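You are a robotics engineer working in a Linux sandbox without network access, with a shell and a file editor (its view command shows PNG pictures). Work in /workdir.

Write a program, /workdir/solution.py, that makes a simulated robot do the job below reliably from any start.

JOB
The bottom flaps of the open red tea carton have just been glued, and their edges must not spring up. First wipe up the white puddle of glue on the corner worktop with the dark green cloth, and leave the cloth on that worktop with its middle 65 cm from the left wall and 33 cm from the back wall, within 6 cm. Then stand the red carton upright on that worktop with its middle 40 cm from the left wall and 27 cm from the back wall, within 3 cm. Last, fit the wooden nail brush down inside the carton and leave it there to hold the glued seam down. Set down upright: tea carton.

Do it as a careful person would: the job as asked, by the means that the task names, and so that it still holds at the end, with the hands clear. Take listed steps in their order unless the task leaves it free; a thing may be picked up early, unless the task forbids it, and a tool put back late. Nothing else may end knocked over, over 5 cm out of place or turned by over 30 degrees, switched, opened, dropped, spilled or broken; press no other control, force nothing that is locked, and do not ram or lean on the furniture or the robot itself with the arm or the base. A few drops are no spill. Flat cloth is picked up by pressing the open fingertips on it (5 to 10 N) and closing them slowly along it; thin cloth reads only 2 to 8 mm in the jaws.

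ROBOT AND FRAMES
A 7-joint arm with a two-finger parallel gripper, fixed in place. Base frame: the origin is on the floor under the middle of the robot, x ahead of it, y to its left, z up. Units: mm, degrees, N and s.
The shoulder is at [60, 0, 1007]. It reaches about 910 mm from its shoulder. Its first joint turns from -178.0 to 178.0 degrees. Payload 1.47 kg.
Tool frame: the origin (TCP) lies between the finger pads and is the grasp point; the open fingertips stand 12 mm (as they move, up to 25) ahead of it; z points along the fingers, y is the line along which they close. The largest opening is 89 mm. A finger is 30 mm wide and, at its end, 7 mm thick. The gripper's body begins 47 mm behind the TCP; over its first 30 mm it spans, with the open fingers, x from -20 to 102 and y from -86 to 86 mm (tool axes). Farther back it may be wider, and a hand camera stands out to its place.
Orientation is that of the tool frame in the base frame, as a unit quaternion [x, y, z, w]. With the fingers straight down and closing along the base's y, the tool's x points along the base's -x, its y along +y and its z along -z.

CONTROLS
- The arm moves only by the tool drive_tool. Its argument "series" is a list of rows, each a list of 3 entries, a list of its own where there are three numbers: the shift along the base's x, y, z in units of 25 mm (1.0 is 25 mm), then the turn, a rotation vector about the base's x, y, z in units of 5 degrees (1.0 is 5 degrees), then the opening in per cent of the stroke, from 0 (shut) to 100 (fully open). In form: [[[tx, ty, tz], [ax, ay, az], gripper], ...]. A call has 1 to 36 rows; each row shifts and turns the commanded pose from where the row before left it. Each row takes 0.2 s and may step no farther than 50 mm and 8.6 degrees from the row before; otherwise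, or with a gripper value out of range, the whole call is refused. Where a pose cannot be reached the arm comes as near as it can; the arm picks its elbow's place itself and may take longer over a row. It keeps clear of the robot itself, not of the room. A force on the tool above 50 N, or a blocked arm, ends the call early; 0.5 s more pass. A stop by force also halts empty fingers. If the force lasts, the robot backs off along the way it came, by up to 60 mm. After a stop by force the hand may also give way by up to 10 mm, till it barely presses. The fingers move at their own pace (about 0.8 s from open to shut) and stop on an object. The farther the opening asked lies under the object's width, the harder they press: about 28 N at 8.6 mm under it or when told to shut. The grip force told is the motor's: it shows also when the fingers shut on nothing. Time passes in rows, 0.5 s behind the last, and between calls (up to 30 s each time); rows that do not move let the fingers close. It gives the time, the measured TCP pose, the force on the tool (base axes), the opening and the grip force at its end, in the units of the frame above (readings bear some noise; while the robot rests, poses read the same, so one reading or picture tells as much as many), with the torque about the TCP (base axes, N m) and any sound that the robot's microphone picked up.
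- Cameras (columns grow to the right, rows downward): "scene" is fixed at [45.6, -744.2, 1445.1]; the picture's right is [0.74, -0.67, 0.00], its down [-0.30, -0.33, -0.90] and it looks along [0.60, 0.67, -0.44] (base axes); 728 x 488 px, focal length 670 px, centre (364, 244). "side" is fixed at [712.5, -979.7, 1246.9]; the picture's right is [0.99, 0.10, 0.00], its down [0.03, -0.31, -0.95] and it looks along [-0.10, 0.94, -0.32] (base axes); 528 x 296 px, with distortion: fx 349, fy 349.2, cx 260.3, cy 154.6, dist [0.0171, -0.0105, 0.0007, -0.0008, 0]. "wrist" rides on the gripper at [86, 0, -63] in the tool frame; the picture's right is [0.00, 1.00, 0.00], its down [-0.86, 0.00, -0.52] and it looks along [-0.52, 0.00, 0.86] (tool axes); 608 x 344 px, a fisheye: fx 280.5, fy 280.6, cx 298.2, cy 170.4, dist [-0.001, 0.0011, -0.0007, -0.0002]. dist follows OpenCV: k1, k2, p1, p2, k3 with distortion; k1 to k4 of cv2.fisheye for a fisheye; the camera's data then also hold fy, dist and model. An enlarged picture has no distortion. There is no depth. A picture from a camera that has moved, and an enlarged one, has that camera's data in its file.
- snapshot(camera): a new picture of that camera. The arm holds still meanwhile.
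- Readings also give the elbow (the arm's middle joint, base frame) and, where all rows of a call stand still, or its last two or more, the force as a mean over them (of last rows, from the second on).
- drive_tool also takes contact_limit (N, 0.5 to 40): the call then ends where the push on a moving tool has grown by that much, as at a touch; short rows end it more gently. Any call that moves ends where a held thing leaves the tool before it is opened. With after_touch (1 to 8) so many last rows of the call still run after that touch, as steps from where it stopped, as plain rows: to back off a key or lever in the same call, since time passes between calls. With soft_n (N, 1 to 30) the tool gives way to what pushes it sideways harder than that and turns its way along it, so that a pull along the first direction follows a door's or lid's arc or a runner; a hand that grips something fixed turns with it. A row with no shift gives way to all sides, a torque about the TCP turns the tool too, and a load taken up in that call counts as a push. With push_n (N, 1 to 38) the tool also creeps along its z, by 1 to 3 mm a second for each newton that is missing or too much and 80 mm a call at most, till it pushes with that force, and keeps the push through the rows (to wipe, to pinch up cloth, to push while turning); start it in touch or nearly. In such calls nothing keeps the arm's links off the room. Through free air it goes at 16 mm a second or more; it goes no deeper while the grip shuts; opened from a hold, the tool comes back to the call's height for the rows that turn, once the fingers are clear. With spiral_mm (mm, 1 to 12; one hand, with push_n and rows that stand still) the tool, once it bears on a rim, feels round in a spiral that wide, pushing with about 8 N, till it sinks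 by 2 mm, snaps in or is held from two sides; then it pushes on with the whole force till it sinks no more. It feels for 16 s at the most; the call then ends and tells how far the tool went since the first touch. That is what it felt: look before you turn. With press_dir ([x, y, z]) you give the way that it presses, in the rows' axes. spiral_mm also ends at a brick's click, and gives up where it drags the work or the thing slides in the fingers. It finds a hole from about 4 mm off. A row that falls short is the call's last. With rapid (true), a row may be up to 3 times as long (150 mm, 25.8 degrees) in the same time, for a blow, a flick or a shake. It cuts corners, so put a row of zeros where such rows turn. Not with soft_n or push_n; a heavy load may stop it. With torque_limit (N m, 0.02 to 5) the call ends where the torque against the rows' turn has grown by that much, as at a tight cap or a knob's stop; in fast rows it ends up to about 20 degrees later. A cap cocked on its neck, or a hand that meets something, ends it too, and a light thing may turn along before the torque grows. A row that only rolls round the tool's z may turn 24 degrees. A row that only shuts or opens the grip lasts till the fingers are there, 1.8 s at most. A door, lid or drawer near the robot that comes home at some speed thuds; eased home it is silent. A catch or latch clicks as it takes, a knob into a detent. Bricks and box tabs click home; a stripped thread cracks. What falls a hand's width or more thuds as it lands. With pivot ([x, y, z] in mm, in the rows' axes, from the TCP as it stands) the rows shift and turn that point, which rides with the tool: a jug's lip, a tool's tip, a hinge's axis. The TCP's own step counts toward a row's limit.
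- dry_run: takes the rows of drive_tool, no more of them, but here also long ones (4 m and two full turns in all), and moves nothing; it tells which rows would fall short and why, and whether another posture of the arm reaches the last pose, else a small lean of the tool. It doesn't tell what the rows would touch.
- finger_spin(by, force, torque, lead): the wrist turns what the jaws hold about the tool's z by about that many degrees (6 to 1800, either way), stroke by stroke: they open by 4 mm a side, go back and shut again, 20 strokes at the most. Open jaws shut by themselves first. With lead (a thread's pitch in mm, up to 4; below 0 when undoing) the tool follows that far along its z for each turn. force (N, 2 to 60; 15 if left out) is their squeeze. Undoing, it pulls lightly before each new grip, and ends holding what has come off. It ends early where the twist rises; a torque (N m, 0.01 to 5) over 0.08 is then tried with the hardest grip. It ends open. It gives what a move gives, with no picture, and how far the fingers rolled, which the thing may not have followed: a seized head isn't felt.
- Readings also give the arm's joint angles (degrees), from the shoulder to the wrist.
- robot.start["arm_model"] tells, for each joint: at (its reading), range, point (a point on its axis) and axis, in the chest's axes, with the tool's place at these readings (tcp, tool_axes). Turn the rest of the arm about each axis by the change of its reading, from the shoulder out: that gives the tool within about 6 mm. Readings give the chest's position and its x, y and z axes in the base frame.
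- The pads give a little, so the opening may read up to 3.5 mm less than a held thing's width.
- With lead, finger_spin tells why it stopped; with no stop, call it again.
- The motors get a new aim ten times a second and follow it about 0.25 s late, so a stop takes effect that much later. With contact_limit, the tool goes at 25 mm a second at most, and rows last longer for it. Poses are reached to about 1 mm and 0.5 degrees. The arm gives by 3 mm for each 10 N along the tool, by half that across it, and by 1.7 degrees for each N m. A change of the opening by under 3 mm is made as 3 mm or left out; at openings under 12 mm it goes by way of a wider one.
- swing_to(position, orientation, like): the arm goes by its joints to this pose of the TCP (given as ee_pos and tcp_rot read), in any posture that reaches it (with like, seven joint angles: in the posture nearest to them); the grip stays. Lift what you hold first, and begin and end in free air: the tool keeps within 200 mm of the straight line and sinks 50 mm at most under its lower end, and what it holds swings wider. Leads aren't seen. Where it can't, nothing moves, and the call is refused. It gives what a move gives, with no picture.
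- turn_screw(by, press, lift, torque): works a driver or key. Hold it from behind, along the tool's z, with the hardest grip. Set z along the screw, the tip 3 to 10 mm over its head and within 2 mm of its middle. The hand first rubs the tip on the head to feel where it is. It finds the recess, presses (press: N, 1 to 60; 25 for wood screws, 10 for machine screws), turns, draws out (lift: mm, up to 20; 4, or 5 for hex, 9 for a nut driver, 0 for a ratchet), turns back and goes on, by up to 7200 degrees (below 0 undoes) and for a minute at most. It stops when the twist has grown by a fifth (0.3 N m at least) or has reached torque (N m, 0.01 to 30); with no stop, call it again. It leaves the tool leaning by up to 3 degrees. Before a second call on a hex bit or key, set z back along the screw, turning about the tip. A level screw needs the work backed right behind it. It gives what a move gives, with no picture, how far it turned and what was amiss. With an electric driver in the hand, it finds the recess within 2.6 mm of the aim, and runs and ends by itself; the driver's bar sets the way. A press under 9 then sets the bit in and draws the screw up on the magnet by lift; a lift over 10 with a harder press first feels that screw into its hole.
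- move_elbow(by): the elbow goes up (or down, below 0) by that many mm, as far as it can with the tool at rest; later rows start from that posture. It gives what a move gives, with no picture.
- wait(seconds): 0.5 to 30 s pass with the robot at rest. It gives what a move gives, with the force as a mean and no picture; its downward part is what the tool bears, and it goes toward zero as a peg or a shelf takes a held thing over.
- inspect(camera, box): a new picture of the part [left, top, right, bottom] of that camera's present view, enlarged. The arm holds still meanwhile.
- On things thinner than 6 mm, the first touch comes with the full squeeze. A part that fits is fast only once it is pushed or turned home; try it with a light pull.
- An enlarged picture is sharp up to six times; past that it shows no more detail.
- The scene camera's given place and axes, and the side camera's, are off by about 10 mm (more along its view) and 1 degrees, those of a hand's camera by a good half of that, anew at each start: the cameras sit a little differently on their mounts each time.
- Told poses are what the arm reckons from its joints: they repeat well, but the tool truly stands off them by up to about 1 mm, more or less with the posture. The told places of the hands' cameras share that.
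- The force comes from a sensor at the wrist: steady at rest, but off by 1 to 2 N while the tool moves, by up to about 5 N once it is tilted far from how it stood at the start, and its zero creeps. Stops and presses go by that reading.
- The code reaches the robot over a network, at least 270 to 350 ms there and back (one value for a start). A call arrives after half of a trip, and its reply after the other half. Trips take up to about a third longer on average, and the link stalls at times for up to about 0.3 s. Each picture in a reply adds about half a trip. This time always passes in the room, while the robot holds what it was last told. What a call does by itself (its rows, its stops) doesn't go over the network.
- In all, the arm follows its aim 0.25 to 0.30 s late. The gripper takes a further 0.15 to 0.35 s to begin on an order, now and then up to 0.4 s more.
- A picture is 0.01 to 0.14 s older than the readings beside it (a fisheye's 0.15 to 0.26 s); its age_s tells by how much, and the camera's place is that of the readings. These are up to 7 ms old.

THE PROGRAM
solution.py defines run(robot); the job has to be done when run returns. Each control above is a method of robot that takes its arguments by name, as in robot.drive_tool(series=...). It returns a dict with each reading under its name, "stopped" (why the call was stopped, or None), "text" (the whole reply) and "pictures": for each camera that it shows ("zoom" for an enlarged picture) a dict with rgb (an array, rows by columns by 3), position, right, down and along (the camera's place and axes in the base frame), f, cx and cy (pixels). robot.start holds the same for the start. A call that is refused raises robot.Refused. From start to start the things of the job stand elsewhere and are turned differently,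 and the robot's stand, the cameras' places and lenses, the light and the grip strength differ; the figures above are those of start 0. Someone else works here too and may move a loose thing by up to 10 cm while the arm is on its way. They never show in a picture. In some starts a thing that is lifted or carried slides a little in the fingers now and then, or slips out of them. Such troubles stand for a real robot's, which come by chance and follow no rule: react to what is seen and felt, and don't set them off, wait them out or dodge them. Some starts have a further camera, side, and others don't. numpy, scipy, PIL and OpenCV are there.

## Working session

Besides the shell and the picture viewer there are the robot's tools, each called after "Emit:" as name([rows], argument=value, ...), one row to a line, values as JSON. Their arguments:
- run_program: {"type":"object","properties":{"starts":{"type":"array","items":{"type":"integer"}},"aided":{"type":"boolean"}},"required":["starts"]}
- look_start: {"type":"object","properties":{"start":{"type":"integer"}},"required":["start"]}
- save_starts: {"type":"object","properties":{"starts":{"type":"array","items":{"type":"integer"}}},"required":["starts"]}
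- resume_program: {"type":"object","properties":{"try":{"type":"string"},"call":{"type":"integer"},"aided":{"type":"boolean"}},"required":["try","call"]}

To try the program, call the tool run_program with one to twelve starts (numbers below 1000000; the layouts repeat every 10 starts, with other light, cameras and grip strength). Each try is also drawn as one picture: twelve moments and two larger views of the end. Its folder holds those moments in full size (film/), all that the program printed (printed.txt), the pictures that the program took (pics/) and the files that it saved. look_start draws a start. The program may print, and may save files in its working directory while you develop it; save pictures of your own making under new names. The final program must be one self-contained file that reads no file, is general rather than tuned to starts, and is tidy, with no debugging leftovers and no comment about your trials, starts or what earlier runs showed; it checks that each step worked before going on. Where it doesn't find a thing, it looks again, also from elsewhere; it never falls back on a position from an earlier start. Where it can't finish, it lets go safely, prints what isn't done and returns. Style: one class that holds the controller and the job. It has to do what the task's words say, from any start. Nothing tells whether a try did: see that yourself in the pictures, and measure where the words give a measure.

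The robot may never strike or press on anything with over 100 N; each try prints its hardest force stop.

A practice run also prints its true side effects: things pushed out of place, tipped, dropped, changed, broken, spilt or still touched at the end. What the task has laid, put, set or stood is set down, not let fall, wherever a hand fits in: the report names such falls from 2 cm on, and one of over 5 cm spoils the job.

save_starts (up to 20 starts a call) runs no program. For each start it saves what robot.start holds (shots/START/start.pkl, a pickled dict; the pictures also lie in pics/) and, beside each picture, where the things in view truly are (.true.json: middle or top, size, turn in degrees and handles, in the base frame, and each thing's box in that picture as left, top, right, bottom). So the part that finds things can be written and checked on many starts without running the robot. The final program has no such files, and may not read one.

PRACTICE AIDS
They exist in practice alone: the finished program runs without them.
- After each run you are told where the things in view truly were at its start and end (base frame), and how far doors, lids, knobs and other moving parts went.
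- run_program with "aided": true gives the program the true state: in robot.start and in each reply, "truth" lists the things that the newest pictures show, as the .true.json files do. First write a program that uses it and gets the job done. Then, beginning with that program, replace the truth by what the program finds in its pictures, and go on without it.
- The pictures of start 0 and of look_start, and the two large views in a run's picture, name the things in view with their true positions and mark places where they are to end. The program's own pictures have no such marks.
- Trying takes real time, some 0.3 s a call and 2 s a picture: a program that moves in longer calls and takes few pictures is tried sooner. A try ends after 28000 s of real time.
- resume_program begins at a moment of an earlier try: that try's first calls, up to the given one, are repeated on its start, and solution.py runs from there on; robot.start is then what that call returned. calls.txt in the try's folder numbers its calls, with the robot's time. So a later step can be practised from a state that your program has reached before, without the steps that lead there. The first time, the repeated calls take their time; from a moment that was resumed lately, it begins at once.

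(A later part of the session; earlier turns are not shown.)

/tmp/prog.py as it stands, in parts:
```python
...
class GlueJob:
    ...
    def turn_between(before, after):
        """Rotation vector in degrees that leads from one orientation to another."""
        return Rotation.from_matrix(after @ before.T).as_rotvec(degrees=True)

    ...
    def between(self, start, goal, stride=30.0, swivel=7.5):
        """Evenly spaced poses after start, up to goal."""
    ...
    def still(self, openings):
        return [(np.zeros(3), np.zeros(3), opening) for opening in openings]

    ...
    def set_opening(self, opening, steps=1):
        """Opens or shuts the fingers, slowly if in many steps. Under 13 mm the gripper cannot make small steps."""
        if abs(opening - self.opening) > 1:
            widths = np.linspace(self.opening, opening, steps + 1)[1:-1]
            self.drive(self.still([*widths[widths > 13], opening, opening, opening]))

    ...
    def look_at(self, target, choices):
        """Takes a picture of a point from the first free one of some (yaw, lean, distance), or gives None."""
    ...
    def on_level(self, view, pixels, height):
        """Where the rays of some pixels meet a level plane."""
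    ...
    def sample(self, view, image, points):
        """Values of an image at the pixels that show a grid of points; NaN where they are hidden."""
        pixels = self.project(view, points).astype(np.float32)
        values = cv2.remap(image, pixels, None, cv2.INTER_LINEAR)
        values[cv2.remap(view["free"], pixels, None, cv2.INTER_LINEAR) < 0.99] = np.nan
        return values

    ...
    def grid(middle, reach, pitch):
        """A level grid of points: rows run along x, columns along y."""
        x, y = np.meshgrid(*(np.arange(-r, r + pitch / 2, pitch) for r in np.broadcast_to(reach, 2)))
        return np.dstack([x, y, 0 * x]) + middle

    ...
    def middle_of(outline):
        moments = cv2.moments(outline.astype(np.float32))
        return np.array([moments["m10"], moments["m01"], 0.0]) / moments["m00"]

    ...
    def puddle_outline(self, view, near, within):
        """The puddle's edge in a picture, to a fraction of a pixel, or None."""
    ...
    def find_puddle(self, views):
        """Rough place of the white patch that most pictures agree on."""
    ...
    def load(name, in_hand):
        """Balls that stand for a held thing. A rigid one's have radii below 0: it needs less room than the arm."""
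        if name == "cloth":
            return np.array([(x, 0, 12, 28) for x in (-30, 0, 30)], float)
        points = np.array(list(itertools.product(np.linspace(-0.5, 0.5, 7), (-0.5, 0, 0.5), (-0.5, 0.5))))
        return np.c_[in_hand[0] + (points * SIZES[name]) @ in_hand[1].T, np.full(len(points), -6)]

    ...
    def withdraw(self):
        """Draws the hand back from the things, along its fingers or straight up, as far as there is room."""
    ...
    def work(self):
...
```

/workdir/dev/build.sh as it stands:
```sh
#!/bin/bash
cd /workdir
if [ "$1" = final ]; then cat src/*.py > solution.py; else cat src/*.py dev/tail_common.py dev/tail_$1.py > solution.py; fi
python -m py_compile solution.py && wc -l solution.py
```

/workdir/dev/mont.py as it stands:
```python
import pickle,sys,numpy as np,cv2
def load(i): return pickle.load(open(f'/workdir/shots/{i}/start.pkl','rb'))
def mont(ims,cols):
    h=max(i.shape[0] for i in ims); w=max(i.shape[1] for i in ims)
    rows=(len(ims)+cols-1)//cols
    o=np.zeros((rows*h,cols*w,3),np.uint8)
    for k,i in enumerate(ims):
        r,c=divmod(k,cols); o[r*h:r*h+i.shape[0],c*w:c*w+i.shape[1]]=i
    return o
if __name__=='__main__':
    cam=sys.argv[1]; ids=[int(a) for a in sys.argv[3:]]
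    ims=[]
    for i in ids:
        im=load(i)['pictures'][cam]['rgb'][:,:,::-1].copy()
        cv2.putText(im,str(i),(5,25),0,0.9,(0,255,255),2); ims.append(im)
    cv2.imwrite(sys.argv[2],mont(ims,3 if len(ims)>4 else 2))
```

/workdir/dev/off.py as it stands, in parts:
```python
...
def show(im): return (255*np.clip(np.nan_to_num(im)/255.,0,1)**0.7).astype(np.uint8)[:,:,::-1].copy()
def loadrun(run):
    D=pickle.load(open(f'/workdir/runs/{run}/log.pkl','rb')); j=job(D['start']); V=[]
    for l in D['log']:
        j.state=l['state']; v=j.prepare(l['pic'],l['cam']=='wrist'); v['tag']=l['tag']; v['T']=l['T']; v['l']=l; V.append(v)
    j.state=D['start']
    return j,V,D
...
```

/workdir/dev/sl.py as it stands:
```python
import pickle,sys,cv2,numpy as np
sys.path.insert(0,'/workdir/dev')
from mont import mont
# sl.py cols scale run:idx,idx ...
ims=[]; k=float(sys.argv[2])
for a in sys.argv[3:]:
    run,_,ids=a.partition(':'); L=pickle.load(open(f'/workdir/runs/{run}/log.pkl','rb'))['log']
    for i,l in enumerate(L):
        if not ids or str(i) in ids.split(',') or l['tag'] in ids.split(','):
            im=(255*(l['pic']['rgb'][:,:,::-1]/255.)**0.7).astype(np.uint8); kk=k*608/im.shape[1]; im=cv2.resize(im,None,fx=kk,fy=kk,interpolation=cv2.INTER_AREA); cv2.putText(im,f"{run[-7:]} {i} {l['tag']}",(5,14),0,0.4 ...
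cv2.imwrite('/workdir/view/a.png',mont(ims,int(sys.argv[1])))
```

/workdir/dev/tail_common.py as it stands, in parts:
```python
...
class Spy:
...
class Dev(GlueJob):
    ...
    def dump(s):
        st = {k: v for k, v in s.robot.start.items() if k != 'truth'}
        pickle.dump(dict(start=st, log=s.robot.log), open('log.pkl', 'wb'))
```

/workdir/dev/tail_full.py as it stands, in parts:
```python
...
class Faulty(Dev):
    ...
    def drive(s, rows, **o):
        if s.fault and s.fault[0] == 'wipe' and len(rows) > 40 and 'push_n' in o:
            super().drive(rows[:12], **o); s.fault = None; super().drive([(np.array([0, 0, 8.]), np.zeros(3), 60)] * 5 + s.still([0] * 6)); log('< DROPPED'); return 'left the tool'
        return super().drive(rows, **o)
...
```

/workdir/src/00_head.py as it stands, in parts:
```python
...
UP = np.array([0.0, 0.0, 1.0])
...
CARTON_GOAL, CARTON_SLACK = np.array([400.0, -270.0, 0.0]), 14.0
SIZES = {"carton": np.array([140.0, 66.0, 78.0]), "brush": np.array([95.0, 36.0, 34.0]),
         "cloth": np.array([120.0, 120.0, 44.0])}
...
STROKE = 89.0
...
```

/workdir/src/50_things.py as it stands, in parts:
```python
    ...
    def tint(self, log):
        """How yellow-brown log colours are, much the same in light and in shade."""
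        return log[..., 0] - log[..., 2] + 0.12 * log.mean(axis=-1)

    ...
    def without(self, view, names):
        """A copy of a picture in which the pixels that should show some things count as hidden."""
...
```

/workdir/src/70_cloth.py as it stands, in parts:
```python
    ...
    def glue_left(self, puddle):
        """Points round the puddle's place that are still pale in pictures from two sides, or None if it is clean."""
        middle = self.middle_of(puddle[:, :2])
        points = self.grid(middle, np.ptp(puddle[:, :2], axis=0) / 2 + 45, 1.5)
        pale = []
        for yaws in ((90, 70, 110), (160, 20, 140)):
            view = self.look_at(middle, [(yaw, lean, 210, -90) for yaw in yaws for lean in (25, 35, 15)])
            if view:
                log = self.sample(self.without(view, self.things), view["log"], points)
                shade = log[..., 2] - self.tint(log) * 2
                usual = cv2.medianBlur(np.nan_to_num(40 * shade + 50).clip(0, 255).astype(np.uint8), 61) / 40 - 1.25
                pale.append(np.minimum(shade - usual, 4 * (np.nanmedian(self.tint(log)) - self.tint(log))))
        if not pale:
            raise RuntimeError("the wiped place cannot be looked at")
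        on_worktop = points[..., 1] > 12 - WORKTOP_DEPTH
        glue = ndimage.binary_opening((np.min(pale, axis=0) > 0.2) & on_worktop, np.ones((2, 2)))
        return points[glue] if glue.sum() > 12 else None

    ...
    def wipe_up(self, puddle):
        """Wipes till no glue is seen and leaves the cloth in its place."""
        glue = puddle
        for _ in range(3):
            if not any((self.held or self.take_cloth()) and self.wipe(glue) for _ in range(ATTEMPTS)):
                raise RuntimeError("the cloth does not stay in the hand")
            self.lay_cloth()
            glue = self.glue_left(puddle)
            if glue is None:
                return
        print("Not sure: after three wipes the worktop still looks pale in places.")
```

View /workdir/view/a.png

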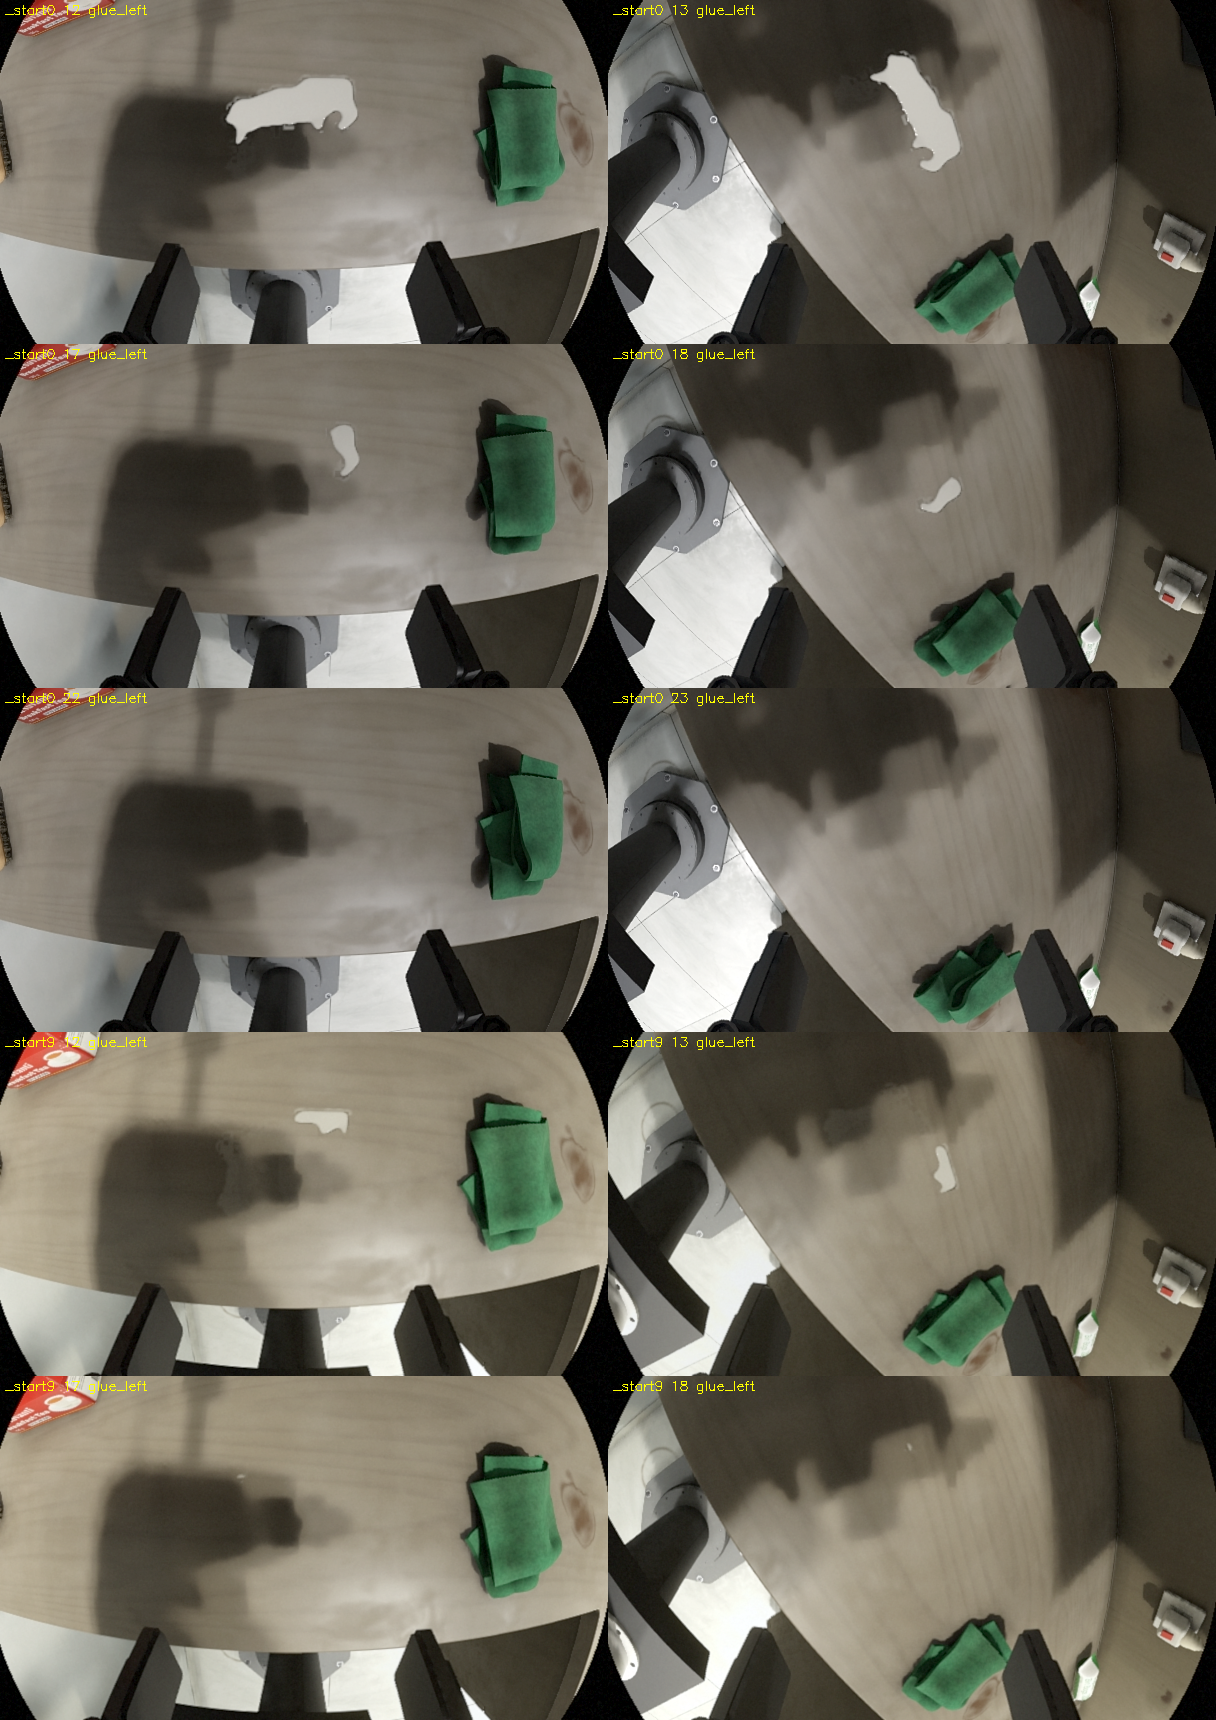

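```bash
cd /workdir && cat > /tmp/gl.py <<'EOF'
from off import *
from scipy import ndimage
rows=[]; import os
runs=sorted(r for r in os.listdir('/workdir/runs') if r[:3] in ('015','016','017'))
out={}
for run in runs:
    j,V,D=loadrun(run)
    G=[v for v in V if v['tag']=='glue_left']
    l=G[0]['l']; j.axes,j.origin,j.camera_error=l['axes'],l['origin'],l['err']
    S=[v for v in V if v['tag']=='survey']
    pud=j.find_puddle(S); 
    for v in S[::-1]:
        px=j.puddle_outline(v,pud,60)
        if px is not None: puddle=j.on_level(v,px,0); break
    middle=j.middle_of(puddle[:,:2]); points=j.grid(middle,np.ptp(puddle[:,:2],axis=0)/2+45,1.5)
    for k in range(0,len(G),2):
        logs=[]
        for v in G[k:k+2]:
            j.things=v['l']['things']; logs.append(j.sample(j.without(v,j.things),v['log'],points))
        out[run,k]=(points,logs)
    out[run,-1]=(points,[j.sample(v,v['log'],points) for v in S[-3:-1]])
pickle.dump(out,open('/tmp/gl.pkl','wb'))
print(len(out))
EOF
dev/py /tmp/gl.py
cat > /tmp/gl2.py <<'EOF'
from off import *
from scipy import ndimage
out=pickle.load(open('/tmp/gl.pkl','rb'))
ims=[]
for key in [('017_start0',0),('017_start0',2),('017_start0',4),('017_start9',0),('017_start9',2),('016_start22',0),('016_start25',0),('016_start27',0),('016_start27',-1)]:
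    pts,logs=out[key]; row=[]
    for log in logs:
        row.append(show(np.exp(log))[::-1])
        rb=log[...,0]-log[...,2]
        for f in (log[...,2]-np.nanmedian(log[...,2]), 3*(np.nanmedian(rb)-rb)):
            row.append(cv2.applyColorMap(np.clip(128+128*np.nan_to_num(f),0,255).astype(np.uint8),cv2.COLORMAP_JET)[::-1])
    ims+=[cv2.resize(r,(220,170)) for r in row]
cv2.imwrite('/workdir/view/a.png',mont(ims,6))
EOF
dev/py /tmp/gl2.py
```

```text
53
```

View /workdir/view/a.png

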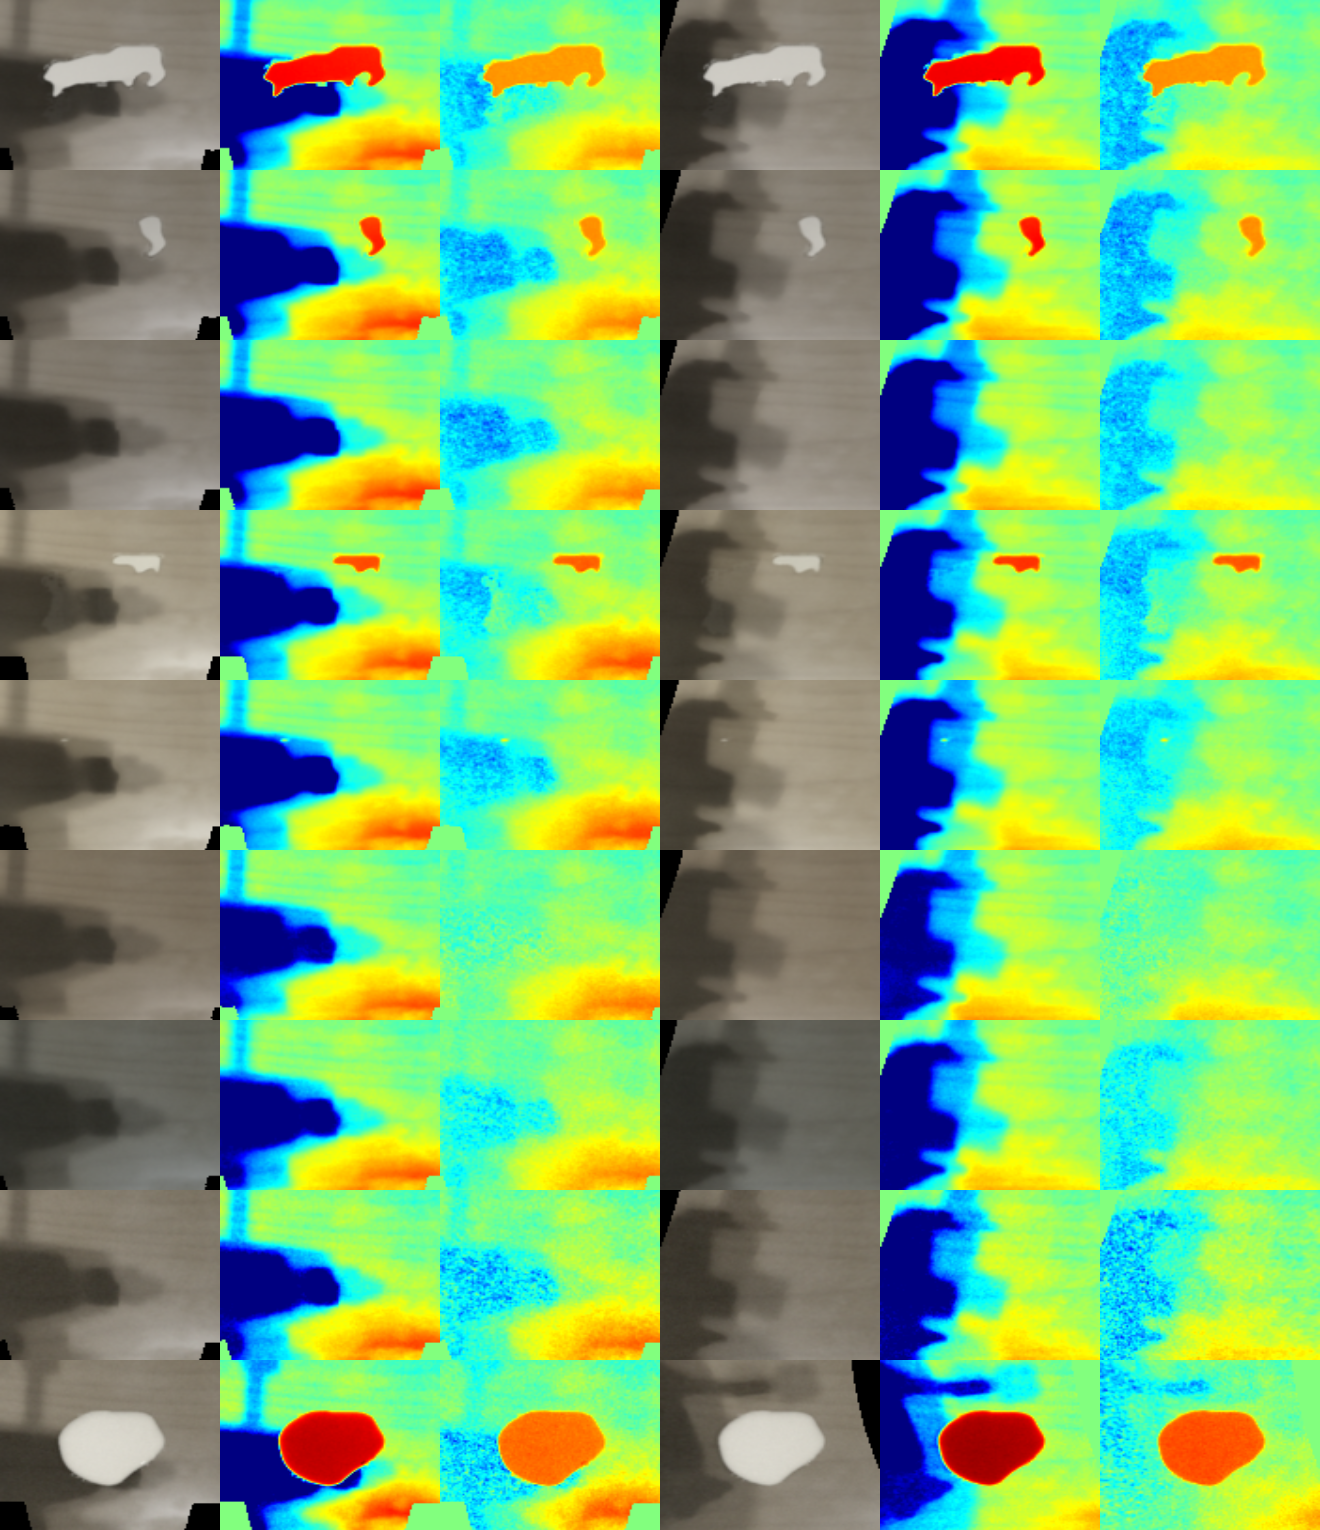

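```bash
cd /workdir && cat > /tmp/gl3.py <<'EOF'
from off import *
from scipy import ndimage
out=pickle.load(open('/tmp/gl.pkl','rb'))
def measure(log):
    brown=log[...,0]-log[...,2]
    shade=log[...,2]-2*brown
    usual=cv2.medianBlur(np.nan_to_num(40*shade+50).clip(0,255).astype(np.uint8),61)/40-1.25
    return np.minimum(shade-usual,4*(np.nanmedian(brown)-brown))
for key,(pts,logs) in out.items():
    if key[1]<0 and key[0][-1] not in '05': continue
    p=np.min([measure(l) for l in logs],axis=0); on=pts[...,1]>12-440
    print(key,[int(ndimage.binary_opening((p>t)&on,np.ones((2,2))).sum()) for t in (0.15,0.2,0.25,0.3,0.35,0.4)])
EOF
dev/py /tmp/gl3.py
```

```text
('015_start1', 0) [220, 111, 51, 0, 0, 0]
('015_start3', 0) [67, 0, 0, 0, 0, 0]
('015_start4', 0) [75, 7, 0, 0, 0, 0]
('015_start5', 0) [125, 64, 0, 0, 0, 0]
('015_start5', -1) [2082, 2068, 1982, 1824, 1742, 1658]
('015_start6', 0) [91, 12, 0, 0, 0, 0]
('015_start7', 0) [242, 57, 0, 0, 0, 0]
('015_start8', 0) [250, 69, 19, 0, 0, 0]
('016_start20', 0) [132, 14, 0, 0, 0, 0]
('016_start20', -1) [2060, 2018, 1993, 1955, 1734, 1644]
('016_start21', 0) [129, 12, 0, 0, 0, 0]
('016_start22', 0) [101, 36, 0, 0, 0, 0]
('016_start23', 0) [152, 74, 6, 0, 0, 0]
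('016_start24', 0) [132, 10, 0, 0, 0, 0]
('016_start25', 0) [136, 53, 4, 0, 0, 0]
('016_start25', -1) [2073, 2056, 2046, 1910, 1787, 1695]
('016_start26', 0) [73, 6, 0, 0, 0, 0]
('016_start27', 0) [205, 68, 10, 0, 0, 0]
('016_start28', 0) [215, 96, 10, 0, 0, 0]
('016_start29', 0) [88, 4, 0, 0, 0, 0]
('017_start0', 0) [1435, 1289, 1237, 1215, 1190, 1177]
('017_start0', 2) [432, 318, 246, 228, 221, 214]
('017_start0', 4) [156, 61, 0, 0, 0, 0]
('017_start0', -1) [2019, 2005, 1928, 1719, 1586, 1495]
('017_start1', 0) [216, 115, 47, 0, 0, 0]
('017_start2', 0) [78, 4, 0, 0, 0, 0]
('017_start4', 0) [74, 4, 0, 0, 0, 0]
('017_start5', 0) [163, 70, 8, 0, 0, 0]
('017_start5', -1) [2078, 2069, 1987, 1815, 1738, 1667]
('017_start7', 0) [221, 70, 0, 0, 0, 0]
('017_start8', 0) [265, 99, 40, 0, 0, 0]
('017_start9', 0) [434, 283, 231, 224, 211, 201]
('017_start9', 2) [162, 36, 9, 0, 0, 0]
```

```bash
cd /workdir && python - <<'EOF'
import re
p='src/70_cloth.py'; s=open(p).read()
old=s[s.index("                shade = log[..., 2] - self.tint(log) * 2"):s.index("        if not pale:")]
new='''                brown = log[..., 0] - log[..., 2]
                shade = log[..., 2] - 2 * brown
                usual = cv2.medianBlur(np.nan_to_num(40 * shade + 50).clip(0, 255).astype(np.uint8), 61) / 40 - 1.25
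                pale.append(np.minimum(shade - usual, 4 * (np.nanmedian(brown) - brown)))
'''
s=s.replace(old,new).replace("(np.min(pale, axis=0) > 0.2)","(np.min(pale, axis=0) > 0.35)")
s=s.replace('''            glue = self.glue_left(puddle)
            if glue is None:
                return
''','''            left = self.glue_left(puddle)
            if left is None:
                return
            glue = np.vstack([puddle, left])
''')
open(p,'w').write(s)
EOF
sed -n '/DROPPED/,$p' runs/017_start4/trace.txt | grep -E "look|^<" | cut -c1-130 | head -60
```

```text
< DROPPED
< put_down None 
< carry False 
< go_home True 
  #79 look 19 find:carton
< find:carton [400.0, -270.5, 39.0] yaw 0.7 TRUE ([399.5, -271.6, 40.0], 0.25)
< feel_into_carton 0 
  #87 look 20 find:brush
< go_home True 
  #91 look 21 find:brush
< find:brush [286.1, -240.4, 18.0] yaw 100.3 TRUE ([284.1, -238.9, 19.0], 98.25)
< choose:brush {grip:([279.7, -205.4, 41.9], arr3)} cost 2
  #94 look 22 is_still_there:brush
< is_still_there:brush False 
< choose:brush {grip:([265.4, -219.0, 41.9], arr3)} cost 2
  #96 look 23 is_still_there:brush
< is_still_there:brush False 
< choose:brush {grip:([282.9, -207.4, 41.9], arr3)} cost 2
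  #98 look 24 is_still_there:brush
< is_still_there:brush False 
< choose:brush {grip:([284.2, -212.7, 41.9], arr3)} cost 2
  #100 look 25 is_still_there:brush
< is_still_there:brush False 
< choose:brush {grip:([283.3, -207.3, 41.9], arr3)} cost 2
  #102 look 26 is_still_there:brush
< is_still_there:brush False 
< go_home True 
```

```bash
cd /workdir && python dev/sl.py 3 0.9 017_start4:19,20,21,22,23,24,25,26 017_start5:19,20,21,22 017_start7:19,20,21,22,23,24
```

```text
(no output)
```

View /workdir/view/a.png

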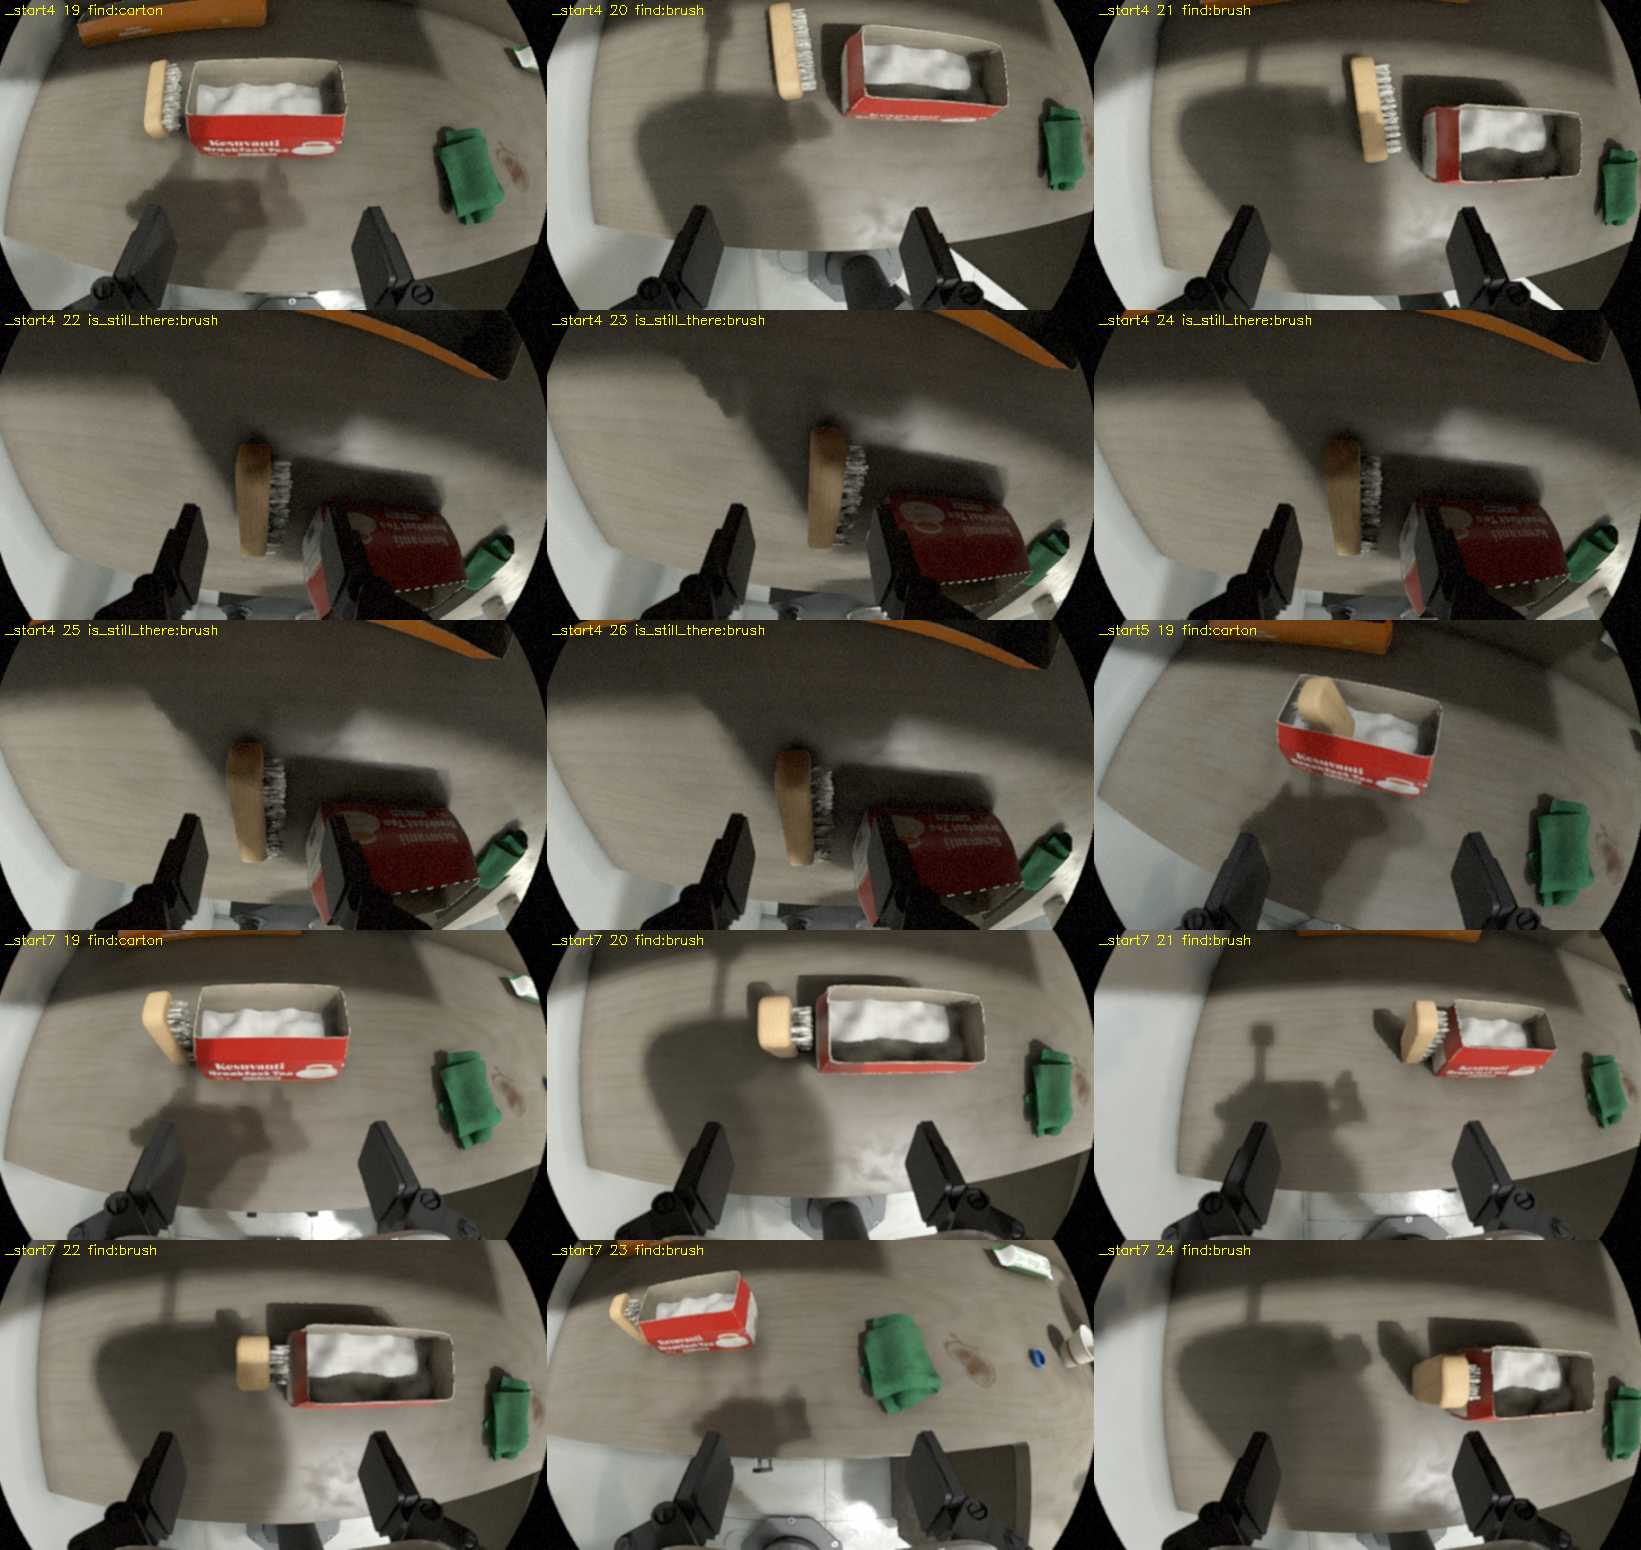

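```bash
cd /workdir && cat > dev/tail_drop.py <<'EOF'
class Done(Exception): pass
class Dropper(Dev):
    dist = 0
    def wipe(s, glue): return True
    def glue_left(s, p): return None
    def follow(s, poses, stride=30., swivel=7.5, **o):
        if s.held == 'brush' and stride == 18:
            path = [s.pose]
            for p in poses: path += s.between(path[-1], p, 18, 5)
            fine = [s.pose]
            for p in poses: fine += s.between(fine[-1], p, 2, 1)
            k = next(i for i, p in enumerate(path) if np.linalg.norm((p[0] - poses[-1][0])[:2]) <= s.dist + 36)
            rows = [(b[0] - a[0], s.turn_between(a[1], b[1]), s.opening) for a, b in zip(path[:k], path[1:k + 1])]
            rest = (poses[-1][0] - path[k][0]); u = rest / np.linalg.norm(rest); gap = np.linalg.norm(rest[:2]) - s.dist
            s.drive(rows + [(u * gap, np.zeros(3), s.opening)] + s.still([s.opening] * 2))
            s.drive(s.still([50] * 5)); log('< DROPPED', s.dist)
            s.held = None; s.withdraw(); s.set_opening(STROKE); s.tag = 'drop'
            s.things['carton'] = (s.things['carton'][0] + 12 * UP, s.things['carton'][1], SIZES['carton'] + (60, 0, 24))
            c = CARTON_GOAL + 39 * UP
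            for t, ch in ((c, (90, 52, 235)), (c - (70, 0, 0), (90, 30, 225)), (c - (70, 0, 0), (120, 40, 225)), (c - (70, 0, 0), (60, 40, 225)), (c - (70, 0, -20), (90, 60, 235)), (np.array([250, -250, 0]), (90, 48, 310))):
                s.look_at(t, [ch, (ch[0], ch[1] + 8, ch[2])])
            log('< T', s.robot.T['nail brush'])
            raise Done()
        return super().follow(poses, stride, swivel, **o)
D = {(735,176):35, (410,536):45, (311,624):52, (384,591):58, (115,706):64, (673,-293):70, (213,808):78, (436,634):88, (238,722):100, (613,236):115}
def run(robot):
    spy = Spy(robot); j = Dropper(spy); spy.job = j
    c = np.array(spy.T['tea box']['centre'][:2]); j.dist = min(D.items(), key=lambda f: np.linalg.norm(c - f[0]))[1]
    try: j.work()
    except Done: pass
    except Exception: print(traceback.format_exc()[-900:])
    j.dump()
EOF
dev/build.sh drop
```

```text
1327 solution.py
```

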